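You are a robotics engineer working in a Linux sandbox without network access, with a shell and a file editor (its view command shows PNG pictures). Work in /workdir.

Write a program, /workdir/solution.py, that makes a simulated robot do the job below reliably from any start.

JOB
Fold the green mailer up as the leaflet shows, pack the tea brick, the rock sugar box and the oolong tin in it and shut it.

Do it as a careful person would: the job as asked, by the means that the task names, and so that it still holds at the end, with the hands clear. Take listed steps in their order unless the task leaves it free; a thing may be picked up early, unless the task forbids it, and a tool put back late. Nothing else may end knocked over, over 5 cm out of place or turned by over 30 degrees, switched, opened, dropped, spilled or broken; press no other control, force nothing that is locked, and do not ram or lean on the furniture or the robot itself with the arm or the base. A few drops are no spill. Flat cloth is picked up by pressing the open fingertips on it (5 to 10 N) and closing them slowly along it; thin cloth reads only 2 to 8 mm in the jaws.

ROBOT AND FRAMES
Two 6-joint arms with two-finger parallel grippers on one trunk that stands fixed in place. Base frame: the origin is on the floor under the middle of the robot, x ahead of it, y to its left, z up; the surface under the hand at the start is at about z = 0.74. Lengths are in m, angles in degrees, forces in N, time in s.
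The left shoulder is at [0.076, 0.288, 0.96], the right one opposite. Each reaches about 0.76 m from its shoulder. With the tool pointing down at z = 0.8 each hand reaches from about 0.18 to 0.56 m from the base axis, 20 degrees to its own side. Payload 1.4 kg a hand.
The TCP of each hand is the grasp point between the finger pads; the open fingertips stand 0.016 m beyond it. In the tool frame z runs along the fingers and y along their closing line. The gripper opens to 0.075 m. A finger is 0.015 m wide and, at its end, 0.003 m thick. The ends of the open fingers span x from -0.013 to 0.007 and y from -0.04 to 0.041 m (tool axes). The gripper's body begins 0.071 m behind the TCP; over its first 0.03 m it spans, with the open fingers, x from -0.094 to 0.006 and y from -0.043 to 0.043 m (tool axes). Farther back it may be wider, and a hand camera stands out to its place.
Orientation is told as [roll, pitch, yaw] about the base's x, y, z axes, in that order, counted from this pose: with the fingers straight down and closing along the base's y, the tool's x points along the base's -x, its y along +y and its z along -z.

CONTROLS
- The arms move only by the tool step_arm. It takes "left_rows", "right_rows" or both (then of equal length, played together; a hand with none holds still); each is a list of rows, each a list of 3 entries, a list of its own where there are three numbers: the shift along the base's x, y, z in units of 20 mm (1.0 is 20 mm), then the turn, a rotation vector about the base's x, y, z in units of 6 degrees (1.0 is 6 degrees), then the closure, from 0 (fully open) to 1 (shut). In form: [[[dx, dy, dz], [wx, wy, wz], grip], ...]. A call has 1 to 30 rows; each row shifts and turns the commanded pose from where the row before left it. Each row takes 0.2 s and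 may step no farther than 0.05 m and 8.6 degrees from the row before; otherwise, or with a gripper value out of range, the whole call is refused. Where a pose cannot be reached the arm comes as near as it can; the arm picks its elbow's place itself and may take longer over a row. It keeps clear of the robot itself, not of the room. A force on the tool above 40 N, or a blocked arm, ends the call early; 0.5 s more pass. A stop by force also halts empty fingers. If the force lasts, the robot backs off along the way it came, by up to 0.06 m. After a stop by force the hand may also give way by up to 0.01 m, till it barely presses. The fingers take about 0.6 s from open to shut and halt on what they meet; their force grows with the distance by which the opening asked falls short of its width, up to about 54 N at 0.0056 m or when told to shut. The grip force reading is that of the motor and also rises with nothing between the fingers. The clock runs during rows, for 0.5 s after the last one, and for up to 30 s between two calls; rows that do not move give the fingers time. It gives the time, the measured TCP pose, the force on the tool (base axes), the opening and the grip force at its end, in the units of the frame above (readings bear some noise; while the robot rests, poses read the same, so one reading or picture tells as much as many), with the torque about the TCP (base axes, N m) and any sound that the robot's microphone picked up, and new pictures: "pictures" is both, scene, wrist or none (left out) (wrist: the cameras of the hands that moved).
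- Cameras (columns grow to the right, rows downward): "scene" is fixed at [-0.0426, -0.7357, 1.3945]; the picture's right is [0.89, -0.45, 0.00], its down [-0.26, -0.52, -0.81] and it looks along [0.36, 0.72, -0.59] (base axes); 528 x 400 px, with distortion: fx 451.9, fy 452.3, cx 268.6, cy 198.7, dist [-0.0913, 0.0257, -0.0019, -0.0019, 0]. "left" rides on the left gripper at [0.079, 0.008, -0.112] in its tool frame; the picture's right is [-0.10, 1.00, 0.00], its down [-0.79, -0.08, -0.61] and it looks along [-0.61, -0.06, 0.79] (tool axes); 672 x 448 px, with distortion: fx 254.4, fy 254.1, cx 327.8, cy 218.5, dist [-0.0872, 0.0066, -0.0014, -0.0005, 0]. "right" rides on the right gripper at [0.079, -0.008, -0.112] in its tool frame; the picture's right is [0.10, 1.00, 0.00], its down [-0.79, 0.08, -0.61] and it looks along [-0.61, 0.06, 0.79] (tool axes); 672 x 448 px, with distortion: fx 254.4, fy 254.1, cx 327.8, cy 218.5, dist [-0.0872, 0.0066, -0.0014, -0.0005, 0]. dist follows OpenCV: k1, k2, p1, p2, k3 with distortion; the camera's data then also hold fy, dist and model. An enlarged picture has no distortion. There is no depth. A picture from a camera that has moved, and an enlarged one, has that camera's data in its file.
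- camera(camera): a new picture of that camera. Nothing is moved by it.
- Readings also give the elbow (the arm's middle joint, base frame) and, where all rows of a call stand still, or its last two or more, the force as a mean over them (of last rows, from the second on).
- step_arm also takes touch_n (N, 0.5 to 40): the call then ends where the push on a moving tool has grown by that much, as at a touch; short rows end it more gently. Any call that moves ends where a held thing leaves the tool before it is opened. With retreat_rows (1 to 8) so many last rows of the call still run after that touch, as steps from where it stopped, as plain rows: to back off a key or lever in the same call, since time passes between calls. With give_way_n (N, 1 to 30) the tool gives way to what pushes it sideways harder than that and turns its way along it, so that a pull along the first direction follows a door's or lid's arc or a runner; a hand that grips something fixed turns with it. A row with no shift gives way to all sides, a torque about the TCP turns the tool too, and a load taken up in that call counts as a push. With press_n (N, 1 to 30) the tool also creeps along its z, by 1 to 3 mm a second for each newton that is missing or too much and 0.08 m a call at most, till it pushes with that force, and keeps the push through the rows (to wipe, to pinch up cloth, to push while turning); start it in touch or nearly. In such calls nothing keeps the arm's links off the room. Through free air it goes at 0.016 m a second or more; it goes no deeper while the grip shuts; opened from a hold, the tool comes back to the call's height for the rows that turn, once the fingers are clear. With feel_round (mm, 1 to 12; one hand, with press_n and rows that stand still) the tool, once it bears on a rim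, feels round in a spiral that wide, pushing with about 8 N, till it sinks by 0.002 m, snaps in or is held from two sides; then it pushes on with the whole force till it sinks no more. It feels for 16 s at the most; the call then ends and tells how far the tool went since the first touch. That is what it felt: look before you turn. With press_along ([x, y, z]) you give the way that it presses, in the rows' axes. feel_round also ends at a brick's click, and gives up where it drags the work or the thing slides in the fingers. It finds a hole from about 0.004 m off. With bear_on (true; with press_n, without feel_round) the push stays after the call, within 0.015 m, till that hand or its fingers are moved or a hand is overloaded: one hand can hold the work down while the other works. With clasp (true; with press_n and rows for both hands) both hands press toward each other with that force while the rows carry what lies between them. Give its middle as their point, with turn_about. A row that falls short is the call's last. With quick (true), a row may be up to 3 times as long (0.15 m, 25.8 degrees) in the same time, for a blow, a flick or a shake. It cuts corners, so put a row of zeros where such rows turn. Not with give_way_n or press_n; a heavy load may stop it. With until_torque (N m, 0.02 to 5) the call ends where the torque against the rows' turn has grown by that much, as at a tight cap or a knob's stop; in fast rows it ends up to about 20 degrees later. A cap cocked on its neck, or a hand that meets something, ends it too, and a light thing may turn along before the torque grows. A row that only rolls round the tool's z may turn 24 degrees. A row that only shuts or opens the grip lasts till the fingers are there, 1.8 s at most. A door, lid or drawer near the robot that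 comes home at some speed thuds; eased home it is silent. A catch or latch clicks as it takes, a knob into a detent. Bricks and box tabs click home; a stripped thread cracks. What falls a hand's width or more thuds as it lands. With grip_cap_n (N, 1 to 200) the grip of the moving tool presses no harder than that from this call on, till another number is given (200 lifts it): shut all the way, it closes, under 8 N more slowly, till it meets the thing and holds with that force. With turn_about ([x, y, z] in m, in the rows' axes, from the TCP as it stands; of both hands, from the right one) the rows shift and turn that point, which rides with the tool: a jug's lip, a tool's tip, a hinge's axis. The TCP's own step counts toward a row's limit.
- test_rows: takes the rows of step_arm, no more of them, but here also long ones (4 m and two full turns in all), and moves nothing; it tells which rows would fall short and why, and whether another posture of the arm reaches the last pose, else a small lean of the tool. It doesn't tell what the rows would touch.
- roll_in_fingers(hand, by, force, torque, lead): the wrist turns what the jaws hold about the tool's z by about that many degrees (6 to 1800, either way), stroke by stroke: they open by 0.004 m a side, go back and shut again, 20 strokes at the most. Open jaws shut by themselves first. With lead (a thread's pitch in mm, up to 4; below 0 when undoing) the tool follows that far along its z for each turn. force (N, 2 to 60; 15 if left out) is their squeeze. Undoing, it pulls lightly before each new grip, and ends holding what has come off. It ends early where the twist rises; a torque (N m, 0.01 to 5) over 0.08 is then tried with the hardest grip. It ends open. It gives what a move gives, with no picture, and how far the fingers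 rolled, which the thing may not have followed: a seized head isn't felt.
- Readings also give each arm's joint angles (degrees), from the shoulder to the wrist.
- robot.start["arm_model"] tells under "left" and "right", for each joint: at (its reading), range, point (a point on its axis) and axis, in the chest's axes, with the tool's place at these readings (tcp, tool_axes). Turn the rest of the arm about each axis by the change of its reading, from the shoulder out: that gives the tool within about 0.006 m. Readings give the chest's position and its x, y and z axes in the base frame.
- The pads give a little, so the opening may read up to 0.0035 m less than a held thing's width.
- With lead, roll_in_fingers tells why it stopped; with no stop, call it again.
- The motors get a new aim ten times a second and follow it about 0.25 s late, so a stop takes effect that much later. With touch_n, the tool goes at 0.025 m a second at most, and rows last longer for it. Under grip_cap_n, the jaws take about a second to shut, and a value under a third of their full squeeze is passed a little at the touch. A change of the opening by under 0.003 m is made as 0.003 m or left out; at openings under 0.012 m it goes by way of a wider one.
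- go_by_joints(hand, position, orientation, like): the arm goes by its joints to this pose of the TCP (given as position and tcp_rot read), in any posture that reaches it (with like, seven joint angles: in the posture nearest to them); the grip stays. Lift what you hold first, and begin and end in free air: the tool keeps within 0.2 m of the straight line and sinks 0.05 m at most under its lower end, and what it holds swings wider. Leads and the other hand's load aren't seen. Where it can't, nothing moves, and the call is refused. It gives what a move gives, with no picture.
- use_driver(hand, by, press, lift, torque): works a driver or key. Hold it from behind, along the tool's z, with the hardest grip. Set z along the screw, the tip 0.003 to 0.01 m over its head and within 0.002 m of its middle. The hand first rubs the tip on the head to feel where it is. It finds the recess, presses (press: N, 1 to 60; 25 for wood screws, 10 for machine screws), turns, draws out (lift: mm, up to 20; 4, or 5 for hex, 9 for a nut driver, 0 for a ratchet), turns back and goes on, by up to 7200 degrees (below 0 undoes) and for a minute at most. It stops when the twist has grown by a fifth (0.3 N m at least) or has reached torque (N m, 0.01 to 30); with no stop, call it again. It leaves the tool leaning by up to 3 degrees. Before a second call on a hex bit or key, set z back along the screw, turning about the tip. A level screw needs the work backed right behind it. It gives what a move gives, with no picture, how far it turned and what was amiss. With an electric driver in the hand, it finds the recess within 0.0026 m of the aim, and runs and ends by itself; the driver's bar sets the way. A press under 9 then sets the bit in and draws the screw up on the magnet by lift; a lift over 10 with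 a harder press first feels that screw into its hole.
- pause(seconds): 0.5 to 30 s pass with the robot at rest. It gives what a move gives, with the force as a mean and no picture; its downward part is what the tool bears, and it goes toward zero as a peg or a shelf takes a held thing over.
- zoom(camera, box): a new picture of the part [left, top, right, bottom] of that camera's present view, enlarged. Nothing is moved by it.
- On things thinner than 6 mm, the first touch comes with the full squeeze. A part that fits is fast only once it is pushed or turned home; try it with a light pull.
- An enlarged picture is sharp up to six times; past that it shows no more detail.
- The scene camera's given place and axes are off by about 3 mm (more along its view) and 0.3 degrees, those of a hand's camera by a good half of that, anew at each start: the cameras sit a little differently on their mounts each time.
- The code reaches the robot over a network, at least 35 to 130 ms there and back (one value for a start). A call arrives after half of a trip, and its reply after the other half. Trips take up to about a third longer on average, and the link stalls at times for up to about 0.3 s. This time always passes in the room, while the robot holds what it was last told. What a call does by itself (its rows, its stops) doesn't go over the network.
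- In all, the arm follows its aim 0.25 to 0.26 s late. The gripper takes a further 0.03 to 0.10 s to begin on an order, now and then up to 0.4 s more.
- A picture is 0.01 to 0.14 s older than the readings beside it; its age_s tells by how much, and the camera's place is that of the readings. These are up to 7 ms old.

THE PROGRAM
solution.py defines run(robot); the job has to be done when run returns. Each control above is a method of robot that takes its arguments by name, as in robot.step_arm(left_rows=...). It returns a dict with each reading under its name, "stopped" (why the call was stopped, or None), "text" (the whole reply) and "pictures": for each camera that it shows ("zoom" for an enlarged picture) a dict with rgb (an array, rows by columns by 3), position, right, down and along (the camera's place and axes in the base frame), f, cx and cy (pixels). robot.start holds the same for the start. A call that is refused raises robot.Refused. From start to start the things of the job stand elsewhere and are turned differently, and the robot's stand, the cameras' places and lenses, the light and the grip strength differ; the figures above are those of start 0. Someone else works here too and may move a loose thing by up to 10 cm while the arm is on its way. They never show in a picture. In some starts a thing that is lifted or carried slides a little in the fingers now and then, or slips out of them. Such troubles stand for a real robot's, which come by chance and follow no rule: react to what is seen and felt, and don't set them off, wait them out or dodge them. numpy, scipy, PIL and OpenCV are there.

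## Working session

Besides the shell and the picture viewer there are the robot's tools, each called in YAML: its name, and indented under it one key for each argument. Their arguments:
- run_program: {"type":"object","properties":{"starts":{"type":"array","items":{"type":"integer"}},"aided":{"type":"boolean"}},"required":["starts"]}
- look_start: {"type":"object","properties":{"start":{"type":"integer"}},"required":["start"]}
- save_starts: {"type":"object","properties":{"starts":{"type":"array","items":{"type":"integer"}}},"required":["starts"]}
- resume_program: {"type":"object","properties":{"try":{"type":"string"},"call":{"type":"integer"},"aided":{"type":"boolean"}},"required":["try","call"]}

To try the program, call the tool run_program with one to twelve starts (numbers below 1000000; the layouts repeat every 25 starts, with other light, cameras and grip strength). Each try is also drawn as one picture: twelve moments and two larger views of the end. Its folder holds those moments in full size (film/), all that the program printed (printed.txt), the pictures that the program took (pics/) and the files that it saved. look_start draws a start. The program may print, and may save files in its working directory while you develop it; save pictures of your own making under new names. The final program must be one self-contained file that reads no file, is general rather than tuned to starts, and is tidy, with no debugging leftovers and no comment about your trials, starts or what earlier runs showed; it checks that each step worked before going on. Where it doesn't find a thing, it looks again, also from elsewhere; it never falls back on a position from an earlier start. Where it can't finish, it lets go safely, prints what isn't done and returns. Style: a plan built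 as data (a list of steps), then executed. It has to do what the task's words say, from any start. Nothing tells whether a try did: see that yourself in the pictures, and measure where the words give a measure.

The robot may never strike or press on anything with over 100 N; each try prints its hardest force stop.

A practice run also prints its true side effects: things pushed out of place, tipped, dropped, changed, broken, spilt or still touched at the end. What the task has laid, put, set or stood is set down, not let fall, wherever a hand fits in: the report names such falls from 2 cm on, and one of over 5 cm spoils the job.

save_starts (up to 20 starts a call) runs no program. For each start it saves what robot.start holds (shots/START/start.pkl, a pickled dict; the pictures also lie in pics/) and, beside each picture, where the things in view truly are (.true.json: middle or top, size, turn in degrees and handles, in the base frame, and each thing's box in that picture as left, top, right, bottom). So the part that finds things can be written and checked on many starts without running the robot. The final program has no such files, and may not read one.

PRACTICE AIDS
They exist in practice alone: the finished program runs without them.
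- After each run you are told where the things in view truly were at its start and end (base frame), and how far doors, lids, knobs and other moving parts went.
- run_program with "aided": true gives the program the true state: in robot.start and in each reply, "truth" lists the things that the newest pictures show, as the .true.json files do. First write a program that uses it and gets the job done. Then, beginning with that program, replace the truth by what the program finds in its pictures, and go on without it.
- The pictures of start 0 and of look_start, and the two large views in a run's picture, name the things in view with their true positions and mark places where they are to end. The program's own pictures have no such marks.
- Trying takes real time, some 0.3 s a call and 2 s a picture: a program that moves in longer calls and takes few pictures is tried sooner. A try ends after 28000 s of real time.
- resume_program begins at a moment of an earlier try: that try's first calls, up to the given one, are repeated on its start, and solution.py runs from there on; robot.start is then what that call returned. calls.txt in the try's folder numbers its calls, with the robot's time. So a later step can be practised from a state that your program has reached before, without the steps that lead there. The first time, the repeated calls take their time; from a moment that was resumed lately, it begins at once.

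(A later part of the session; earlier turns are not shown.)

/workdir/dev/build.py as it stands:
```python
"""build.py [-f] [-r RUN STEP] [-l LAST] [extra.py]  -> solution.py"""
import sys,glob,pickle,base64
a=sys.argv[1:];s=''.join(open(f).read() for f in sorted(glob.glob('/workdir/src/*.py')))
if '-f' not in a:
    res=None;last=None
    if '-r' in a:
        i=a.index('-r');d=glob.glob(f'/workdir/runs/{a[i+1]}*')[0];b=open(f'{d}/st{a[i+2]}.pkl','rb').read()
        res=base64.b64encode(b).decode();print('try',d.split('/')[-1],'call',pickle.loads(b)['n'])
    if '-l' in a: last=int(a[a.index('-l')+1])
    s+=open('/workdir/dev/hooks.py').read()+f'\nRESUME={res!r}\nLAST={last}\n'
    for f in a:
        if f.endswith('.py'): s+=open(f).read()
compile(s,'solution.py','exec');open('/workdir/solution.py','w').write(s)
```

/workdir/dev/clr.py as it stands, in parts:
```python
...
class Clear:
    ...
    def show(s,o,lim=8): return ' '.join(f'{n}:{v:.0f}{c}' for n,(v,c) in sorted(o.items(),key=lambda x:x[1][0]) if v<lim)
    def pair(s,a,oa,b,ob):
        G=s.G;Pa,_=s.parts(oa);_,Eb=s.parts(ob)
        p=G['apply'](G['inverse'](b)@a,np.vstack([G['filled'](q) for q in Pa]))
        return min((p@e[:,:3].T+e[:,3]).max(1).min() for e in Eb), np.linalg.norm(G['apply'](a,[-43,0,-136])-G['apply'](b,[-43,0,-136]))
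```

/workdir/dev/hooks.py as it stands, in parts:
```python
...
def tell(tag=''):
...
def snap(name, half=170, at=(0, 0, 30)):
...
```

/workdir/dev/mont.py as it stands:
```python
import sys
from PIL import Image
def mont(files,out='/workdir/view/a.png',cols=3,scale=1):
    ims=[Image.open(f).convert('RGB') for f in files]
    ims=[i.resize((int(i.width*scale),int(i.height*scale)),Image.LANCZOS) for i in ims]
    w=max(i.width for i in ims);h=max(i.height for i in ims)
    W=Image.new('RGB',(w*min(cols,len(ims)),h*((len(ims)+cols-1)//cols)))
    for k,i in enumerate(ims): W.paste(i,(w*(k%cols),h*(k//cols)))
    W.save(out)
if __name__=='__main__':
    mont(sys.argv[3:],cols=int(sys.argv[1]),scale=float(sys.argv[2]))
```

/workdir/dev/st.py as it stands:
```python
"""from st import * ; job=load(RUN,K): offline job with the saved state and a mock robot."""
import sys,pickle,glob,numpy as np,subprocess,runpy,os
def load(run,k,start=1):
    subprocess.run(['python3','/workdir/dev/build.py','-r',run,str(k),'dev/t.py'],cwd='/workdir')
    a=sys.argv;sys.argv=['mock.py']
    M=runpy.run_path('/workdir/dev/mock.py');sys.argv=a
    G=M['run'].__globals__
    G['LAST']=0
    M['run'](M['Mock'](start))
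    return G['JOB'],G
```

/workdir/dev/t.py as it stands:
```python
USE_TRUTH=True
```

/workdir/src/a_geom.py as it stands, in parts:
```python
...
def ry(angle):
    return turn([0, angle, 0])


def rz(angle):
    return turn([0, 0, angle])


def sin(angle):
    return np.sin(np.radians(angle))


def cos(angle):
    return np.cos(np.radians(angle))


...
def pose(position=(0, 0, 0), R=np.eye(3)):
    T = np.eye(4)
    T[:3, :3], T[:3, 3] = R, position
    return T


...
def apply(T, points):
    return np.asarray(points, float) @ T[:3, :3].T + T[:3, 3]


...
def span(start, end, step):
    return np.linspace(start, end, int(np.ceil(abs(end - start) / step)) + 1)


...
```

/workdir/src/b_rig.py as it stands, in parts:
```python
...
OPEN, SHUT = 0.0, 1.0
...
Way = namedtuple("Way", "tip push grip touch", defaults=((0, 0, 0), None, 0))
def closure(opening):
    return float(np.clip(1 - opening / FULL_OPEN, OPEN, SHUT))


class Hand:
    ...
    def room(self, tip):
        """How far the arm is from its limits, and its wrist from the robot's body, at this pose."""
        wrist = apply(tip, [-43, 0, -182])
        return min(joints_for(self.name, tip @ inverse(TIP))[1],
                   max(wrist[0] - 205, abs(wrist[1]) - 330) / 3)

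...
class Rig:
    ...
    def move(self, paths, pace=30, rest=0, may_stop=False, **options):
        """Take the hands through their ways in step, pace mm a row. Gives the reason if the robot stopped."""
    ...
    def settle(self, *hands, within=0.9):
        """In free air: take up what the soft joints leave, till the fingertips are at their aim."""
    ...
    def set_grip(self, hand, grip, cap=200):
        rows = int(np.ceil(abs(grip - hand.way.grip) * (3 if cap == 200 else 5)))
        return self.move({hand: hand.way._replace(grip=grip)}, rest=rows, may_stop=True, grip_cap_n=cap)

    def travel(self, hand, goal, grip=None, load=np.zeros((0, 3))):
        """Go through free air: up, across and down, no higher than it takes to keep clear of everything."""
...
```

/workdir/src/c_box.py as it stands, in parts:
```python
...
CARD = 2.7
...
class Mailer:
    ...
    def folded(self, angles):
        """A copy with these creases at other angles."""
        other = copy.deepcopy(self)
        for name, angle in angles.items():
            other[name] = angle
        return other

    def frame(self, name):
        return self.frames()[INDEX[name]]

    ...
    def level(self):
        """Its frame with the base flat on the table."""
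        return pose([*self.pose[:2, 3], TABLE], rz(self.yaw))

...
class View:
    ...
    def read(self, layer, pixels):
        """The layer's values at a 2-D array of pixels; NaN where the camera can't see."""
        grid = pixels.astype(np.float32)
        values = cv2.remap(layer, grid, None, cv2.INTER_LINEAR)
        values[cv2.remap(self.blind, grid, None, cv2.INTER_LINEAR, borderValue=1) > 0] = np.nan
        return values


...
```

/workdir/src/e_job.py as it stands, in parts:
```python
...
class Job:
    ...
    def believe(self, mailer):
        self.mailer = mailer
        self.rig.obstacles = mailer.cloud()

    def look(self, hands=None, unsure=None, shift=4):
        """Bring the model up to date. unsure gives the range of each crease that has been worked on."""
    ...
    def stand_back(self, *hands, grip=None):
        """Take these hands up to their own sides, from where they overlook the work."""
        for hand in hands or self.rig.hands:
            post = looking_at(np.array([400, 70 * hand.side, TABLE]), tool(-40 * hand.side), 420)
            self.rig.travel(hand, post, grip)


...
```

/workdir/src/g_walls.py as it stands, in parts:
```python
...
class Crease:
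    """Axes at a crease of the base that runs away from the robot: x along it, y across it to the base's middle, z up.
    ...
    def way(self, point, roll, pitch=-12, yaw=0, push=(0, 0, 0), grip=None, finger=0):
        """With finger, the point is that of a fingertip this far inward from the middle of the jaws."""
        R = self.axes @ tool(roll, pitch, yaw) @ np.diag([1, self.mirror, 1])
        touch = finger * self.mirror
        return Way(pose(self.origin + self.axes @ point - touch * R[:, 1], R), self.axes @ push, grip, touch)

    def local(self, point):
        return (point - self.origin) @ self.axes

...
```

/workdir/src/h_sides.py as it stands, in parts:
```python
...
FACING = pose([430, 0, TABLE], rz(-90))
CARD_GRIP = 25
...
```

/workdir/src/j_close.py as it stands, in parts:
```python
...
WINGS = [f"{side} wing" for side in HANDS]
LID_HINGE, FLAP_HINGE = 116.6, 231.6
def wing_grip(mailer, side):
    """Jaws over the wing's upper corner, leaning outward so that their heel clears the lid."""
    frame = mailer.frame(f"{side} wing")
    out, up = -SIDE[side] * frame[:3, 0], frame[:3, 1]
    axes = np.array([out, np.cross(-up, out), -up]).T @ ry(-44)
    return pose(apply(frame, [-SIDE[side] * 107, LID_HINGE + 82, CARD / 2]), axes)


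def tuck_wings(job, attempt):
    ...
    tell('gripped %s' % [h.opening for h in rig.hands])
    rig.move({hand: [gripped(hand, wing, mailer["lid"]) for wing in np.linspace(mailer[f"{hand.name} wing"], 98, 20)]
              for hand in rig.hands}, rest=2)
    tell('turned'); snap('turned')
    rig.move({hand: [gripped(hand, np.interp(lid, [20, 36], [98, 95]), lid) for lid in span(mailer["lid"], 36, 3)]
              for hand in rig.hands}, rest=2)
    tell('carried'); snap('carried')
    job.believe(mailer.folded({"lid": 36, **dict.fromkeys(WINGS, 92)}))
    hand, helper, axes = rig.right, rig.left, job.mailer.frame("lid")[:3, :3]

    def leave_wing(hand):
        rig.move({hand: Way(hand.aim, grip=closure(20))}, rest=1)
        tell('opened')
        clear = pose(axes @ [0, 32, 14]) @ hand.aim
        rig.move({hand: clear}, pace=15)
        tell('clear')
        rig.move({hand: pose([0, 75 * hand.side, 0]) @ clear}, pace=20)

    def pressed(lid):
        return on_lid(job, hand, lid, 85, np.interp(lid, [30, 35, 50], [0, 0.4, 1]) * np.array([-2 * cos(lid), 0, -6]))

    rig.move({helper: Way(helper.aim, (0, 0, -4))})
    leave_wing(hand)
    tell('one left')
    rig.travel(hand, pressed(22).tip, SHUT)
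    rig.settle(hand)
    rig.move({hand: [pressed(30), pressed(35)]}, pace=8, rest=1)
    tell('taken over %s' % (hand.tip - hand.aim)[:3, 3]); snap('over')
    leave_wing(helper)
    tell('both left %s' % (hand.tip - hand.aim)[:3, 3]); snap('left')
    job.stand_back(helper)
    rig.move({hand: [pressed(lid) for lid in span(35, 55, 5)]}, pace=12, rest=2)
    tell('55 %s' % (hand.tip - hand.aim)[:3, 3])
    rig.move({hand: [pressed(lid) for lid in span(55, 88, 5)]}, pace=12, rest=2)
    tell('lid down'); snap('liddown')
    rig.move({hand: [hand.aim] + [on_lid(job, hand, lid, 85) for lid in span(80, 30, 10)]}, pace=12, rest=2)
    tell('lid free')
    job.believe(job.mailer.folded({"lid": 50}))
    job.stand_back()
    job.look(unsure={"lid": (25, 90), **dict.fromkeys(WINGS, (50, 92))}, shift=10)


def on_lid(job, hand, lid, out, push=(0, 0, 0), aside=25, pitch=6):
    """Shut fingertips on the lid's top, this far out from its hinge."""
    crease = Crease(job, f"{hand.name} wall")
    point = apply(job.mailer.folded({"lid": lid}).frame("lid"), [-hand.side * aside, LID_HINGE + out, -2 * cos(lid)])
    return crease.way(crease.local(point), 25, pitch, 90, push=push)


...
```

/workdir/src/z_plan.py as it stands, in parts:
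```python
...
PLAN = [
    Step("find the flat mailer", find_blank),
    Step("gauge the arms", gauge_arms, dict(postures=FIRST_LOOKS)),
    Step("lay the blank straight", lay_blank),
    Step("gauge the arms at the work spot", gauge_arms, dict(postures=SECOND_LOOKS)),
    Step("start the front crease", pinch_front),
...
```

resume_program:
  try: "048_start1"
  call: 438
  aided: true

```text
start 1: the program ran to its end; ended at 1111 s after 40 calls; force stops 0; side effects: none; picture: runs/050_start1/film.png
truly, at the start (base frame, m): green mailer middle [0.44, -0.079, 0.741], turned 1.0 degrees; tea brick middle [0.369, -0.382, 0.749], turned -7.0 degrees; green mailer inside top [0.44, -0.075, 0.743], turned 1.0 degrees; rock sugar box middle [0.478, -0.285, 0.75], turned -161.0 degrees; oolong tin middle [0.355, 0.316, 0.75], turned 75.0 degrees; green mailer left front ear middle [0.32, -0.167, 0.741], turned to -0.0 degrees (shut 90.0, open 0.0); green mailer left back ear middle [0.318, 0.006, 0.741], turned to 0.0 degrees (shut 90.0, open 0.0); green mailer left lid wing middle [0.33, 0.096, 0.741], turned to 0.0 degrees (shut 90.0, open 0.0); green mailer front wall middle [0.441, -0.167, 0.741], turned to 0.0 degrees (shut 90.0, open 0.0); green mailer left outer wall middle [0.313, -0.08, 0.741], turned to -0.0 degrees (shut 90.0, open 0.0); green mailer left wall top middle [0.28, -0.081, 0.741], turned to 0.0 degrees (shut 90.0, open 0.0); green mailer left inner wall middle [0.249, -0.081, 0.741], turned to 0.0 degrees (shut 90.0, open 0.0); green mailer back wall middle [0.439, 0.009, 0.741], turned to -0.0 degrees (shut 90.0, open 0.0); green mailer lid middle [0.438, 0.096, 0.741], turned to -0.0 degrees (shut 90.0, open 0.0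); green mailer tuck flap middle [0.437, 0.178, 0.741], turned to -0.0 degrees (shut 90.0, open 0.0); green mailer right front ear middle [0.562, -0.164, 0.741], turned to -0.0 degrees (shut 90.0, open 0.0)
truly, at the end (base frame, m): green mailer middle [0.344, -0.009, 0.741], turned -100.0 degrees; tea brick middle [0.369, -0.382, 0.749], turned -7.0 degrees; green mailer inside top [0.347, -0.01, 0.743], turned -100.0 degrees; rock sugar box middle [0.478, -0.285, 0.75], turned -161.0 degrees; oolong tin middle [0.355, 0.316, 0.75], turned 75.0 degrees; green mailer right lid wing middle [0.347, -0.111, 0.849], turned to 53.3 degrees (shut 90.0, open 0.0); green mailer left lid wing middle [0.384, 0.086, 0.849], turned to 50.1 degrees (shut 90.0, open 0.0); green mailer right wall top middle [0.326, -0.102, 0.799], turned to 92.8 degrees (shut 90.0, open 0.0); green mailer left wall top middle [0.361, 0.085, 0.8], turned to 86.8 degrees (shut 90.0, open 0.0); green mailer tuck flap middle [0.354, -0.011, 0.932], turned to 0.7 degrees (shut 90.0, open 0.0); green mailer right outer wall middle [0.326, -0.106, 0.771], turned to 89.5 degrees (shut 90.0, open 0.0); green mailer right inner wall middle [0.327, -0.099, 0.771], turned to 86.4 degrees (shut 90.0, open 0.0); green mailer left outer wall middle [0.361, 0.088, 0.771], turned to 89.5 degrees (shut 90.0, open 0.0); green mailer left front ear middle [0.329, 0.091, 0.769], turned to 89.5 degrees (shut 90.0, open 0.0); green mailer left inner wall middle [0.36, 0.081, 0.771], turned to 92.5 degrees (shut 90.0, open 0.0); green mailer lid middle [0.382, -0.016, 0.854], turned to 18.1 degrees (shut 90.0, open 0.0)
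truly, parts that move: green mailer left front ear turns from 90 (shut) to 0 (open) degrees: -0 at the start, -0 to 89.5 on the way, 89.5 at the end; green mailer left back ear turns from 90 (shut) to 0 (open) degrees: 0 at the start, 0 to 89.5 on the way, 89.5 at the end; green mailer left lid wing turns from 90 (shut) to 0 (open) degrees: 0 at the start, 0 to 97.4 on the way, 50.1 at the end; green mailer front wall turns from 90 (shut) to 0 (open) degrees: 0 at the start, 0 to 90 on the way, 90 at the end; green mailer left outer wall turns from 90 (shut) to 0 (open) degrees: -0 at the start, -0 to 89.5 on the way, 89.5 at the end; green mailer left wall top turns from 90 (shut) to 0 (open) degrees: 0 at the start, 0 to 86.8 on the way, 86.8 at the end; green mailer left inner wall turns from 90 (shut) to 0 (open) degrees: 0 at the start, 0 to 92.5 on the way, 92.5 at the end; green mailer back wall turns from 90 (shut) to 0 (open) degrees: -0 at the start, -0 to 91.3 on the way, 91.2 at the end
#446 gripped [2.4, 2.4] T@431.0,6.0,-91.0 t1 fr=90 ba=90 li=-4 LFE=90 LBE=90 LW=90 LT=87 LI=92 LG=2 RFE=90 RBE=90 RW=90 RT=93 RI=86 ~fr,LFE,LBE,RFE,RBE
#447 turned T@434.0,6.0,-90.0 t0 fr=90 ba=90 li=-4 LFE=90 LBE=90 LW=90 LT=87 LI=92 LG=97 RFE=90 RBE=90 RW=90 RT=93 RI=86 RG=96 ~fr,LFE,LBE,RFE,RBE
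#450 carried T@435.0,5.0,-89.0 t0 fr=90 ba=90 li=35 LFE=90 LBE=90 LW=90 LT=87 LI=92 LG=94 RFE=90 RBE=90 RW=90 RT=93 RI=86 RG=94 ~fr,ba,LFE,RFE,RBE
#453 opened T@435.0,5.0,-89.0 t0 fr=90 ba=90 li=35 LFE=90 LBE=90 LW=90 LT=87 LI=92 LG=94 RFE=90 RBE=90 RW=90 RT=93 RI=86 RG=85 ~ba,LFE,LBE,RFE,RBE
#454 clear T@435.0,5.0,-89.0 t0 fr=90 ba=90 li=35 LFE=90 LBE=90 LW=90 LT=87 LI=92 LG=94 RFE=90 RBE=90 RW=90 RT=93 RI=86 RG=85 ~ba,LFE,LBE,RFE,RBE
#455 one left T@435.0,5.0,-89.0 t0 fr=90 ba=90 li=35 LFE=90 LBE=90 LW=90 LT=87 LI=92 LG=94 RFE=90 RBE=90 RW=90 RT=93 RI=86 RG=85 ~ba,LFE,LBE,RFE,RBE
#461 taken over [ 1.3 -1.1  0.6] T@435.0,5.0,-89.0 t0 fr=90 ba=91 li=35 LFE=90 LBE=90 LW=90 LT=87 LI=92 LG=93 RFE=90 RBE=90 RW=90 RT=93 RI=86 RG=85 ~LFE,LBE,RFE,RBE,RW
#463 opened T@403.0,-14.0,-99.0 t0 fr=90 ba=91 li=18 LFE=90 LBE=90 LW=90 LT=87 LI=92 LG=56 RFE=90 RBE=90 RW=90 RT=93 RI=86 RG=54 ~LFE,RFE,RBE,RW,RI
#464 clear T@399.0,-16.0,-97.0 t0 fr=90 ba=91 li=18 LFE=90 LBE=90 LW=90 LT=87 LI=92 LG=54 RFE=90 RBE=90 RW=90 RT=93 RI=86 RG=54 ~LFE,RFE,RBE,RW,RI
#465 both left [-1.8 -2.8 -0.1] T@399.0,-16.0,-97.0 t0 fr=90 ba=91 li=18 LFE=90 LBE=90 LW=90 LT=87 LI=92 LG=54 RFE=90 RBE=90 RW=90 RT=93 RI=86 RG=54 ~fr,LFE,RFE,RBE,RW
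#469 55 [ -9.1 -10.2 -11.1] T@372.0,-15.0,-100.0 t0 fr=90 ba=91 li=19 LFE=90 LBE=90 LW=90 LT=87 LI=92 LG=52 RFE=90 RBE=90 RW=90 RT=93 RI=86 RG=53 ~LFE,LW,LI,RFE,RBE
#470 lid down T@346.0,-10.0,-101.0 t0 fr=90 ba=91 li=18 LFE=90 LBE=90 LW=90 LT=87 LI=92 LG=50 RFE=90 RBE=90 RW=90 RT=93 RI=86 RG=53 ~fl,LFE,LW,RFE,RBE
#472 lid free T@344.0,-9.0,-100.0 t0 fr=90 ba=91 li=18 LFE=90 LBE=90 LW=90 LT=87 LI=92 LG=50 RFE=90 RBE=90 RW=90 RT=93 RI=86 RG=53 ~fr,LFE,RFE,RBE,RW
#478 look s590 m0.24 d [-10.9  -7.7] -1.1 li:19/18 LFE:84/90 LBE:83/90 LG:50/50 RFE:83/90 RBE:81/90 RT:89/93 RG:54/53
#478 [18] tuck the lid's wings in (3s) @333.1,-16.7,-101.1 fr=90 ba=91 li=18 LFE=90 LBE=90 LW=90 LT=87 LI=92 LG=50 RFE=90 RBE=90 RW=90 RT=93 RI=86 RG=53 | T@344.0,-9.0,-100.0 t0 fr=90 ba=91 li=18 LFE=90 LBE=90 LW=90 LT=87 LI=92 LG=50 RFE=90 RBE=90 RW=90 RT=93 RI=86 RG=53 ~fr,ba,LBE,RFE,RBE
```

```bash
cd /workdir && cat > /tmp/c6.py <<'EOF'
import sys; sys.path.insert(0,'/workdir/dev')
from st import *; from clr import *
job,G=load('048',18); globals().update({k:v for k,v in G.items() if not k.startswith('__')})
C=Clear(G); m=job.mailer; m.pose=FACING.copy()
R,L=job.rig.right,job.rig.left
m['left wing']=m['right wing']=90
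def flap_grip(mailer,x,r,heel,lean):
    F=mailer.frame('flap'); along,down=-heel*F[:3,0],-F[:3,1]
    return pose(apply(F,[x,FLAP_HINGE+r,CARD/2]),np.array([along,np.cross(down,along),down]).T@ry(-lean))
k=m.folded({'lid':36}); t=wing_grip(k,'left')
for heel in (1,-1):
  for lean in (0,20,40,60,80):
    lean=lean*-heel
    print(heel,lean,end=' ')
    g=flap_grip(k,50,28,heel,lean); print(np.round(g[:3,2],1),np.round(C.pair(g,30,t,20)),end=' ')
    for ph,f in ((36,0),(60,0),(87,0),(75,30),(60,50),(55,80),(55,100)):
        kk=m.folded({'lid':ph,'flap':f}); g=flap_grip(kk,50,28,heel,lean)
        print('|%.0f'%R.room(g),C.show(C(kk,g,3,('flap',)),6),end='')
    print()
EOF
python3 /tmp/c6.py 2>&1 | tail -12
```

```text
try 048_start1 call 438
1 0 [ 0.6  0.  -0.8] [ 24. 210.] |-7 |-7 |-36 |-72 table:-5t|-74 table:3t|-82 table:-69t|-78 table:-109t right wall:-9P front:-8P base:-8P right front ear:-6P right inner:-6P right top:3f
1 -20 [ 0.6  0.3 -0.7] [ 45. 243.] |4 |8 |-51 |-69 table:-1t|-70 |-78 table:-57t|-78 table:-93t front:-13P right wall:-13P right front ear:-12P base:-11P right inner:-9P right top:-4f right wing:1f
1 -40 [ 0.5  0.6 -0.6] [ 88. 271.] |10 |13 |-51 |-64 |-63 |-72 table:-43t|-77 table:-79t right wall:-11F right front ear:-11F front:-10F right inner:-10F right top:-8F right wing:-1f
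1 -60 [ 0.3  0.9 -0.4] [ 92. 291.] |12 |10 |-38 |-50 |-48 |-61 table:-31t right wing:2f|-70 table:-63t right wing:-3f right wall:-2F right top:-1F right front ear:1F right inner:2F front:5F
1 -80 [ 0.1  1.  -0.1] [ 94. 304.] |1 lid:1f right wing:5f|5 lid:1f right wing:5f|-23 right wall:-7f right front ear:-6f front:-4f right top:-4f right inner:-2f lid:1f right wing:5f|-30 lid:1f right wing:3f|-26 right wing:-1f lid:0f|-37 table:-4t right wing:-3f lid:-0f|-46 table:-28t right wing:-6f lid:-1f
-1 0 [ 0.6  0.  -0.8] [  0. 143.] |30 |0 |-14 |-59 table:-5t|-62 table:3t|-70 table:-69t|-63 table:-109t front:-8P base:-8P
-1 20 [ 0.6  0.3 -0.7] [ 31. 182.] |29 |-1 |-34 |-59 table:-8t|-61 table:-1t|-69 table:-78t|-67 table:-119t front:-13P base:-12P right inner:-3P right front ear:2P right wall:3P
-1 40 [ 0.5  0.6 -0.6] [ 69. 219.] |33 |5 |-49 |-63 table:-4t|-63 table:5t|-69 table:-67t|-69 table:-105t front:-13P right front ear:-13P right wall:-12P base:-12P right inner:-8P right top:-0F right wing:5f
-1 60 [ 0.3  0.9 -0.4] [ 92. 251.] |34 |9 |-54 |-62 table:2t|-61 |-66 table:-37t|-67 table:-68t right wall:-11F right front ear:-11F front:-10F right top:-8F right inner:-7F right wing:-2f base:-2P
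-1 80 [ 0.1  1.  -0.1] [ 94. 277.] |20 |-4 |-44 |-49 |-46 |-51 table:-8t|-53 table:-25t front:-7f right inner:-6f right wall:-6F right top:-4f right front ear:-3F right wing:-3f
```

```bash
cd /workdir && python3 - <<'EOF'
s=open('src/j_close.py').read()
old=s[s.index("    hand, helper, axes = rig.right"):s.index("def on_lid")]
new='''    hand, helper, axes = rig.right, rig.left, job.mailer.frame("lid")[:3, :3]

    def leave_wing(hand):
        rig.move({hand: Way(hand.aim, grip=closure(20))}, rest=1)
        clear = pose(axes @ [0, 32, 14]) @ hand.aim
        rig.move({hand: [clear, pose([0, 75 * hand.side, 0]) @ clear]}, pace=15)

    def carried(lid):
        return Way(flap_grip(job.mailer.folded({"lid": lid})), (0, 0, -2.5))

    def pressed(lid):
        return on_lid(job, helper, lid, 75, np.interp(lid, [58, 64], [0, 1]) * np.array([-1.5 * cos(lid), 0, -5]))

    rig.move({helper: Way(helper.aim, (0, 0, -4))})
    leave_wing(hand)
    tell('one left')
    rig.travel(hand, carried(36).tip @ pose([0, 0, -50]), closure(36))
    rig.settle(hand)
    rig.move({hand: carried(36).tip}, pace=15)
    rig.set_grip(hand, SHUT, CARD_GRIP)
    rig.move({hand: carried(36)})
    tell('taken over %.1f' % hand.opening); snap('over')
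    leave_wing(helper)
    tell('both left %s' % (hand.tip - hand.aim)[:3, 3])
    job.stand_back(helper)
    rig.move({hand: [carried(lid) for lid in span(36, 61, 4)]}, pace=12, rest=2)
    tell('61 %s' % (hand.tip - hand.aim)[:3, 3]); snap('left')
    job.believe(job.mailer.folded({"lid": 61}))
    rig.travel(helper, pressed(48).tip, SHUT)
    rig.move({helper: [pressed(58), pressed(63)]}, pace=8, rest=1)
    rig.move({hand: Way(hand.aim, grip=closure(30))}, rest=1)
    rig.move({hand: hand.aim @ pose([0, 0, -50])}, pace=15)
    tell('flap left')
    job.stand_back(hand)
    rig.move({helper: [pressed(lid) for lid in span(63, 89, 5)]}, pace=12, rest=2)
    tell('lid down'); snap('liddown')
    rig.move({helper: [helper.aim] + [on_lid(job, helper, lid, 75) for lid in span(80, 30, 10)]}, pace=12, rest=2)
    tell('lid free')
    job.believe(job.mailer.folded({"lid": 50}))
    job.stand_back()
    job.look(unsure={"lid": (25, 90), **dict.fromkeys(WINGS, (50, 92))}, shift=10)


def flap_grip(mailer):
    """Jaws over the straight flap's right corner."""
    frame = mailer.frame("flap")
    along, down = -frame[:3, 0], -frame[:3, 1]
    return pose(apply(frame, [52, FLAP_HINGE + 26, CARD / 2]), np.array([along, np.cross(down, along), down]).T @ ry(48))


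'''
s=s.replace(old,new)
open('src/j_close.py','w').write(s)
EOF
cat > /tmp/c7.py <<'EOF'
import sys; sys.path.insert(0,'/workdir/dev')
from st import *; from clr import *
job,G=load('048',18); globals().update({k:v for k,v in G.items() if not k.startswith('__')})
C=Clear(G); m=job.mailer
R,L=job.rig.right,job.rig.left
m['left wing']=m['right wing']=90
for ph in (36,50,61,64):
    k=m.folded({'lid':ph}); g=flap_grip(k); P=on_lid(job,L,ph,75).tip
    print(ph,R.room(g),R.room(g@pose([0,0,-50])),C.show(C(k,g,36,('flap',)),20),np.round(C.pair(g,30,P,0)),L.room(P),C.show(C(k,P,0),20))
EOF
python3 /tmp/c7.py 2>&1 | tail -12
```

```text
try 048_start1 call 438
36 11.55763731963728 17.228893882819207  [ 43. 246.] 25.362619347609865 lid:-1f flap:13P
50 13.936204798784416 14.702508516822348  [ 51. 259.] 31.382486920640872 lid:-1f
61 8.311612453513234 5.351065575166018  [ 58. 271.] 35.27222816970385 lid:-2f
64 -0.16992107615587315 -2.7373760139540764  [ 59. 274.] 36.28762500012026 lid:-2f
```

```bash
cd /workdir && sed -i 's/span(36, 61, 4)/span(36, 59, 4)/; s/folded({"lid": 61})/folded({"lid": 59})/; s/pressed(58), pressed(63)/pressed(56), pressed(61)/; s/\[58, 64\], \[0, 1\]/[56, 62], [0, 1]/; s/span(63, 89, 5)/span(61, 89, 5)/' src/j_close.py && python3 dev/build.py -r 048 18 dev/t.py
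```

```text
try 048_start1 call 438
```

resume_program:
  try: "048_start1"
  call: 438
  aided: true

```text
start 1: the program ran to its end; ended at 1187 s after 69 calls; force stops 0; side effects: none; picture: runs/051_start1/film.png
truly, at the start (base frame, m): green mailer middle [0.44, -0.079, 0.741], turned 1.0 degrees; tea brick middle [0.369, -0.382, 0.749], turned -7.0 degrees; green mailer inside top [0.44, -0.075, 0.743], turned 1.0 degrees; rock sugar box middle [0.478, -0.285, 0.75], turned -161.0 degrees; oolong tin middle [0.355, 0.316, 0.75], turned 75.0 degrees; green mailer left front ear middle [0.32, -0.167, 0.741], turned to -0.0 degrees (shut 90.0, open 0.0); green mailer left back ear middle [0.318, 0.006, 0.741], turned to 0.0 degrees (shut 90.0, open 0.0); green mailer left lid wing middle [0.33, 0.096, 0.741], turned to 0.0 degrees (shut 90.0, open 0.0); green mailer front wall middle [0.441, -0.167, 0.741], turned to 0.0 degrees (shut 90.0, open 0.0); green mailer left outer wall middle [0.313, -0.08, 0.741], turned to -0.0 degrees (shut 90.0, open 0.0); green mailer left wall top middle [0.28, -0.081, 0.741], turned to 0.0 degrees (shut 90.0, open 0.0); green mailer left inner wall middle [0.249, -0.081, 0.741], turned to 0.0 degrees (shut 90.0, open 0.0); green mailer back wall middle [0.439, 0.009, 0.741], turned to -0.0 degrees (shut 90.0, open 0.0); green mailer lid middle [0.438, 0.096, 0.741], turned to -0.0 degrees (shut 90.0, open 0.0); green mailer tuck flap middle [0.437, 0.178, 0.741], turned to -0.0 degrees (shut 90.0, open 0.0); green mailer right front ear middle [0.562, -0.164, 0.741], turned to -0.0 degrees (shut 90.0, open 0.0)
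truly, at the end (base frame, m): green mailer middle [0.453, 0.014, 0.741], turned -90.0 degrees; tea brick middle [0.369, -0.382, 0.749], turned -7.0 degrees; rock sugar box middle [0.478, -0.285, 0.75], turned -161.0 degrees; oolong tin middle [0.355, 0.316, 0.75], turned 75.0 degrees; green mailer left wall top middle [0.454, 0.109, 0.8], turned to 86.8 degrees (shut 90.0, open 0.0); green mailer left lid wing middle [0.449, 0.101, 0.792], turned to 88.5 degrees (shut 90.0, open 0.0); green mailer right wall top middle [0.452, -0.081, 0.799], turned to 92.8 degrees (shut 90.0, open 0.0); green mailer left outer wall middle [0.454, 0.112, 0.771], turned to 89.5 degrees (shut 90.0, open 0.0); green mailer right lid wing middle [0.448, -0.074, 0.792], turned to 88.5 degrees (shut 90.0, open 0.0); green mailer right outer wall middle [0.452, -0.085, 0.771], turned to 89.5 degrees (shut 90.0, open 0.0); green mailer right inner wall middle [0.452, -0.078, 0.771], turned to 86.5 degrees (shut 90.0, open 0.0); green mailer tuck flap middle [0.374, 0.014, 0.823], turned to 18.9 degrees (shut 90.0, open 0.0); green mailer lid middle [0.455, 0.014, 0.813], turned to 75.5 degrees (shut 90.0, open 0.0); green mailer front wall middle [0.394, 0.014, 0.77], turned to 90.7 degrees (shut 90.0, open 0.0); green mailer back wall middle [0.511, 0.013, 0.771], turned to 91.3 degrees (shut 90.0, open 0.0)
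truly, parts that move: green mailer left front ear turns from 90 (shut) to 0 (open) degrees: -0 at the start, -0 to -0 on the way, -0 at the end; green mailer left back ear turns from 90 (shut) to 0 (open) degrees: 0 at the start, 0 to 89.5 on the way, 89.5 at the end; green mailer left lid wing turns from 90 (shut) to 0 (open) degrees: 0 at the start, 0 to 97.8 on the way, 88.5 at the end; green mailer front wall turns from 90 (shut) to 0 (open) degrees: 0 at the start, 0 to 91.4 on the way, 90.7 at the end; green mailer left outer wall turns from 90 (shut) to 0 (open) degrees: -0 at the start, -0 to 89.5 on the way, 89.5 at the end; green mailer left wall top turns from 90 (shut) to 0 (open) degrees: 0 at the start, 0 to 86.8 on the way, 86.8 at the end; green mailer left inner wall turns from 90 (shut) to 0 (open) degrees: 0 at the start, 0 to 92.5 on the way, 92.5 at the end; green mailer back wall turns from 90 (shut) to 0 (open) degrees: -0 at the start, -0 to 91.4 on the way, 91.3 at the end
474 flap left T@434.0,4.0,-89.0 t0 fr=90 ba=91 li=63 LFE=90 LBE=90 LW=90 LT=87 LI=92 LG=88 RFE=90 RBE=90 RW=90 RT=93 RI=86 RG=88 ~LFE,LBE,RFE,RBE,RW
#477 lid down T@430.0,6.0,-88.0 t0 fr=90 ba=91 li=88 LFE=90 LBE=90 LW=90 LT=87 LI=92 LG=89 RFE=90 RBE=90 RW=90 RT=93 RI=86 RG=89 ~LFE,LBE,RFE,RBE,RW
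#479 lid free T@430.0,6.0,-88.0 t0 fr=90 ba=91 li=64 LFE=90 LBE=90 LW=90 LT=87 LI=92 LG=88 RFE=90 RBE=90 RW=90 RT=93 RI=86 RG=88 ~LFE,LBE,RFE,RBE,RW
#485 look s613 m0.11 d [-7.7 -8.7] -0.5 li:62/64 LG:92/88 RFE:86/90 RG:91/88
#485 [18] tuck the lid's wings in (2s) @422.3,-2.7,-88.5 fr=90 ba=91 li=64 LFE=90 LBE=90 LW=90 LT=87 LI=92 LG=88 RFE=90 RBE=90 RW=90 RT=93 RI=86 RG=88 | T@430.0,6.0,-88.0 t0 fr=90 ba=91 li=64 LFE=90 LBE=90 LW=90 LT=87 LI=92 LG=88 RFE=90 RBE=90 RW=90 RT=93 RI=86 RG=88 ~ba,LFE,LBE,RFE,RBE
#487 held T@430.0,6.0,-88.0 t0 fr=90 ba=91 li=88 LFE=90 LBE=90 LW=90 LT=87 LI=92 LG=89 RFE=90 RBE=90 RW=90 RT=93 RI=86 RG=89 ~LFE,LBE,RFE,RBE,RW
#489 (82, 68) [-5.7 -5.4  0.7] T@430.0,6.0,-88.0 t0 fr=91 ba=91 li=87 fl=41 LFE=90 LBE=90 LW=90 LT=87 LI=92 LG=89 RFE=90 RBE=90 RW=90 RT=93 RI=86 RG=89 ~LFE,LBE,RFE,RBE,RW
#491 (66, 94, 1, 4) [36.3  8.1 30.5] T@432.0,5.0,-87.0 t0 fr=91 ba=91 li=88 fl=18 LFE=90 LBE=90 LW=90 LT=87 LI=92 LG=89 RFE=90 RBE=90 RW=90 RT=93 RI=86 RG=89 ~LFE,LBE,RFE,RBE,RW
#492 (54, 116, 1, 1) [33.4  1.5 26.8] T@432.0,5.0,-87.0 t0 fr=91 ba=91 li=88 fl=18 LFE=90 LBE=90 LW=90 LT=87 LI=92 LG=89 RFE=90 RBE=90 RW=90 RT=93 RI=86 RG=89 ~LFE,LBE,RFE,RBE,RW
#494 (70, 104, 0.8, -3) [15.  -4.4  3.8] T@432.0,5.0,-87.0 t0 fr=91 ba=91 li=88 fl=18 LFE=90 LBE=90 LW=90 LT=87 LI=92 LG=89 RFE=90 RBE=90 RW=90 RT=93 RI=86 RG=89 ~LFE,LBE,LW,RFE,RBE
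#496 (70, 75, 0, 0) [-0.9 -3.6 -2.5] T@432.0,5.0,-87.0 t0 fr=91 ba=91 li=88 fl=18 LFE=90 LBE=90 LW=90 LT=87 LI=92 LG=89 RFE=90 RBE=90 RW=90 RT=93 RI=86 RG=89 ~LFE,LBE,RFE,RBE,RW
#497 above T@432.0,5.0,-87.0 t0 fr=91 ba=91 li=88 fl=18 LFE=90 LBE=90 LW=90 LT=87 LI=92 LG=89 RFE=90 RBE=90 RW=90 RT=93 RI=86 RG=89 ~LFE,LBE,RFE,RBE,RW
#498 shut T@432.0,5.0,-87.0 t0 fr=91 ba=91 li=87 fl=26 LFE=90 LBE=90 LW=90 LT=87 LI=92 LG=89 RFE=90 RBE=90 RW=90 RT=93 RI=86 RG=89 ~LFE,LBE,LW,RFE,RBE
#507 look s420 m0.28 d [-8.8 -8.3] -1.3 li:74/76 fl:87/19
#507 [19] tuck the flap in (1s) @444.2,5.7,-91.3 fr=91 ba=91 li=76 fl=19 LFE=90 LBE=90 LW=90 LT=87 LI=92 LG=88 RFE=90 RBE=90 RW=90 RT=93 RI=86 RG=88 | T@453.0,14.0,-90.0 t0 fr=91 ba=91 li=76 fl=19 LFE=90 LBE=90 LW=90 LT=87 LI=92 LG=88 RFE=90 RBE=90 RW=90 RT=93 RI=86 RG=88 ~LFE,LBE,LI,RFE,RBE
```

```bash
cd /workdir && head -14 runs/051_start1/printed.txt | cut -c1-150; python3 dev/mont.py 3 0.8 runs/051_start1/{over,left,liddown,anvil,past,end}.png
```

```text
#446 gripped [2.4, 2.4] T@432.0,7.0,-91.0 t0 fr=90 ba=90 li=-4 LFE=90 LBE=90 LW=90 LT=87 LI=92 LG=2 RFE=90 RBE=90 RW=90 RT=93 RI=86 ~fr,LFE,LBE,RFE,RB
#447 turned T@433.0,6.0,-91.0 t0 fr=90 ba=90 li=-4 LFE=90 LBE=90 LW=90 LT=87 LI=92 LG=98 RFE=90 RBE=90 RW=90 RT=93 RI=86 RG=96 ~fr,LFE,LBE,RFE,RBE
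#450 carried T@435.0,5.0,-89.0 t0 fr=90 ba=90 li=35 LFE=90 LBE=90 LW=90 LT=87 LI=92 LG=93 RFE=90 RBE=90 RW=90 RT=93 RI=86 RG=95 ~fr,ba,LFE,RFE,RBE
#454 one left T@435.0,5.0,-89.0 t0 fr=90 ba=90 li=35 LFE=90 LBE=90 LW=90 LT=87 LI=92 LG=93 RFE=90 RBE=90 RW=90 RT=93 RI=86 RG=86 ~ba,LFE,LBE,RFE,RBE
#462 taken over 2.4 T@435.0,5.0,-89.0 t0 fr=90 ba=91 li=35 LFE=90 LBE=90 LW=90 LT=87 LI=92 LG=93 RFE=90 RBE=90 RW=90 RT=93 RI=86 RG=86 ~LFE,LBE,RFE,RB
#465 both left [ 2.  -0.6 -3.1] T@435.0,5.0,-89.0 t0 fr=90 ba=91 li=35 LFE=90 LBE=90 LW=90 LT=87 LI=92 LG=86 RFE=90 RBE=90 RW=90 RT=93 RI=86 RG=86 ~ba
#468 61 [ 1.3 -2.  -0.3] T@434.0,5.0,-89.0 t0 fr=90 ba=91 li=58 LFE=90 LBE=90 LW=90 LT=87 LI=92 LG=88 RFE=90 RBE=90 RW=90 RT=93 RI=86 RG=88 ~LFE,LBE,L
#474 flap left T@434.0,4.0,-89.0 t0 fr=90 ba=91 li=63 LFE=90 LBE=90 LW=90 LT=87 LI=92 LG=88 RFE=90 RBE=90 RW=90 RT=93 RI=86 RG=88 ~LFE,LBE,RFE,RBE,RW
#477 lid down T@430.0,6.0,-88.0 t0 fr=90 ba=91 li=88 LFE=90 LBE=90 LW=90 LT=87 LI=92 LG=89 RFE=90 RBE=90 RW=90 RT=93 RI=86 RG=89 ~LFE,LBE,RFE,RBE,RW
#479 lid free T@430.0,6.0,-88.0 t0 fr=90 ba=91 li=64 LFE=90 LBE=90 LW=90 LT=87 LI=92 LG=88 RFE=90 RBE=90 RW=90 RT=93 RI=86 RG=88 ~LFE,LBE,RFE,RBE,RW
#485 look s613 m0.11 d [-7.7 -8.7] -0.5 li:62/64 LG:92/88 RFE:86/90 RG:91/88
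#485 [18] tuck the lid's wings in (2s) @422.3,-2.7,-88.5 fr=90 ba=91 li=64 LFE=90 LBE=90 LW=90 LT=87 LI=92 LG=88 RFE=90 RBE=90 RW=90 RT=93 RI=86 RG=88
#487 held T@430.0,6.0,-88.0 t0 fr=90 ba=91 li=88 LFE=90 LBE=90 LW=90 LT=87 LI=92 LG=89 RFE=90 RBE=90 RW=90 RT=93 RI=86 RG=89 ~LFE,LBE,RFE,RBE,RW
#489 (82, 68) [-5.7 -5.4  0.7] T@430.0,6.0,-88.0 t0 fr=91 ba=91 li=87 fl=41 LFE=90 LBE=90 LW=90 LT=87 LI=92 LG=89 RFE=90 RBE=90 RW=90 RT=93 RI=86 RG=8
```

View /workdir/view/a.png

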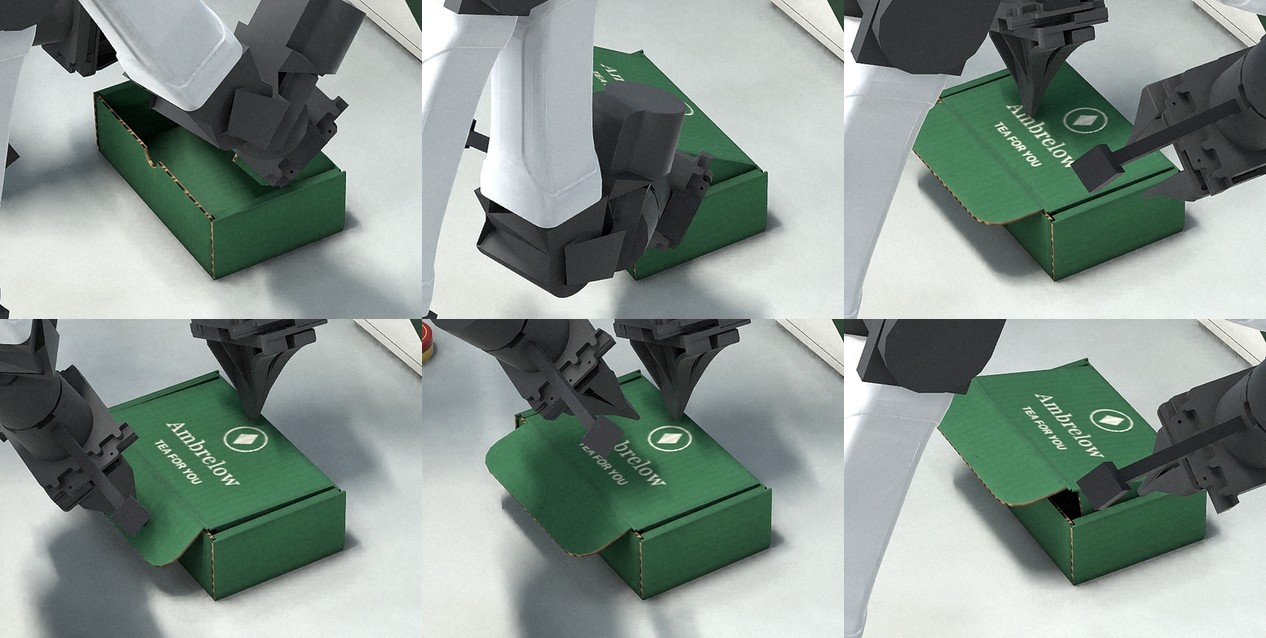

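```bash
cd /workdir
cat > /tmp/c8.py <<'EOF'
import sys; sys.path.insert(0,'/workdir/dev')
from st import *; from clr import *
job,G=load('048',18); globals().update({k:v for k,v in G.items() if not k.startswith('__')})
C=Clear(G); m=job.mailer; m.pose=pose([435,0,740],rz(-90)); m['back']=91
R,L=job.rig.right,job.rig.left
m['left wing']=m['right wing']=89
cr,cl=Crease(job,'right wall'),Crease(job,'left wall')
def horn(l,f,roll=15,pitch=-10,below=9):
    k=m.folded({'lid':l,'flap':f}); p=apply(k.frame('flap'),[26,284.3,0])+[-4,0,-below]
    return k,cr.way(cr.local(p),roll,pitch,90).tip
H=[horn(70,28),horn(62,70),horn(55,113),horn(55,113,below=20),horn(66,112,below=2)]
for k,t in H: print(t[:3,3],'%.0f'%R.room(t),C.show(C(k,t,0),15))
for roll,pitch,yaw,o in [(0,0,0,70),(0,5,0,70),(0,10,0,70),(10,5,0,60),(15,0,0,60),(15,5,0,60),(20,5,0,50),(25,-5,0,50),(10,0,0,70),(10,-5,0,70)]:
    p=apply(m.level(),[10,60.5+6.5,46]); b=cl.way(cl.local(p),roll,pitch,yaw).tip
    print((roll,pitch,yaw,o),'%.0f %.0f'%(L.room(b),L.room(pose([8,0,50])@b)),[C.show(C(k,b,o),12)+str(np.round(C.pair(t,0,b,o))) for k,t in H[2:4]])
def ol(hand,lid,out,aside,roll,pitch,yaw=90):
    crease = Crease(job, f"{hand.name} wall")
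    point = apply(m.folded({"lid": lid}).frame("lid"), [-hand.side * aside, LID_HINGE + out, -2 * cos(lid)])
    return crease.way(crease.local(point), roll, pitch, yaw).tip
for o in [(70,55,30,6),(70,45,25,12),(60,45,25,6),(80,55,25,12)]:
    print(o,[('%.0f'%L.room(p),C.show(C(m.folded({'lid':l,'flap':108}),p,0),10),np.round(C.pair(H[3][1],0,p,0))) for l in (45,55,75) for p in [ol(L,l,*o)]])
print('anvil')
for o in [(50,25,25,6),(50,35,25,6),(60,35,25,6)]:
    p=ol(L,88,*o)
    for l,f in ((60,0),(88,0),(86,45),(83,70)):
        k=m.folded({'lid':l,'flap':f}); q=apply(k.frame('flap'),[26,FLAP_HINGE+40,-2.5*sin(f)]); t=cr.way(cr.local(q),15,np.interp(f,[0,70],[-10,-30]),90).tip
        print(o,l,f,'%.0f'%R.room(t),C.show(C(k,t,0),8),np.round(C.pair(t,0,p,0)))
EOF
python3 /tmp/c8.py 2>&1 | tail -40
```

```text
try 048_start1 call 438
[327.6 -26.  820.9] 30 flap:1f
[346.7 -26.  807.6] 37 flap:1f
[381.9 -26.  803.2] 48 flap:1f front:2f lid:7F
[381.9 -26.  792.2] 48 front:-2f flap:0f lid:6F
[380.5 -26.  789.6] 48 front:-4f flap:-1F lid:-0F
(0, 0, 0, 70) -23 -31 ['back:2f lid:3f[ -9. 188.]', 'back:2f lid:3f[ -8. 187.]']
(0, 5, 0, 70) -32 -39 ['back:2f lid:4f[  1. 200.]', 'back:2f lid:4f[  3. 199.]']
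(0, 10, 0, 70) -41 -48 ['back:2f lid:5f[ 10. 212.]', 'back:2f lid:5f[ 13. 211.]']
(10, 5, 0, 60) -21 -29 ['back:2f lid:4f[ -1. 203.]', 'back:2f lid:4f[  3. 202.]']
(15, 0, 0, 60) -6 -14 ['back:2f lid:3f[-12. 194.]', 'back:2f lid:3f[ -9. 193.]']
(15, 5, 0, 60) -16 -24 ['back:2f lid:4f[ -1. 205.]', 'back:2f lid:4f[ -0. 204.]']
(20, 5, 0, 50) -11 -19 ['back:2f lid:3f[ -1. 208.]', 'back:2f lid:3f[ -1. 207.]']
(25, -5, 0, 50) 15 7 ['back:-1f lid:-0f flap:11C[ -8. 190.]', 'back:-1f lid:-0f flap:11C[-14. 189.]']
(10, 0, 0, 70) -11 -19 ['back:2f lid:3f[-11. 191.]', 'back:2f lid:3f[ -9. 190.]']
(10, -5, 0, 70) -2 -10 ['back:-0f lid:1f[-14. 179.]', 'back:-0f lid:1f[-10. 178.]']
(70, 55, 30, 6) [('33', 'lid:-1f', array([ 25., 155.])), ('37', 'lid:-1f', array([ 16., 147.])), ('43', 'lid:-2f', array([  0., 134.]))]
(70, 45, 25, 12) [('18', 'lid:-1f', array([ 26., 151.])), ('21', 'lid:-1f', array([ 16., 142.])), ('28', 'lid:-1f', array([ -3., 128.]))]
(60, 45, 25, 6) [('29', 'lid:-1f', array([ 16., 145.])), ('32', 'lid:-1f', array([  8., 137.])), ('37', 'lid:-2f', array([ -3., 125.]))]
(80, 55, 25, 12) [('18', 'lid:-1f', array([ 24., 154.])), ('22', 'lid:-1f', array([ 15., 144.])), ('30', 'lid:-1f', array([ -2., 128.]))]
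anvil
(50, 25, 25, 6) 60 0 40 flap:-2f [ 28. 156.]
(50, 25, 25, 6) 88 0 34 flap:-2f [ 40. 156.]
(50, 25, 25, 6) 86 45 23 flap:-0f [ 52. 177.]
(50, 25, 25, 6) 83 70 20 flap:0f [ 53. 182.]
(50, 35, 25, 6) 60 0 40 flap:-2f [ 28. 160.]
(50, 35, 25, 6) 88 0 34 flap:-2f [ 40. 160.]
(50, 35, 25, 6) 86 45 23 flap:-0f [ 52. 180.]
(50, 35, 25, 6) 83 70 20 flap:0f [ 52. 185.]
(60, 35, 25, 6) 60 0 40 flap:-2f [ 23. 153.]
(60, 35, 25, 6) 88 0 34 flap:-2f [ 31. 151.]
(60, 35, 25, 6) 86 45 23 flap:-0f [ 43. 172.]
(60, 35, 25, 6) 83 70 20 flap:0f [ 43. 176.]
```

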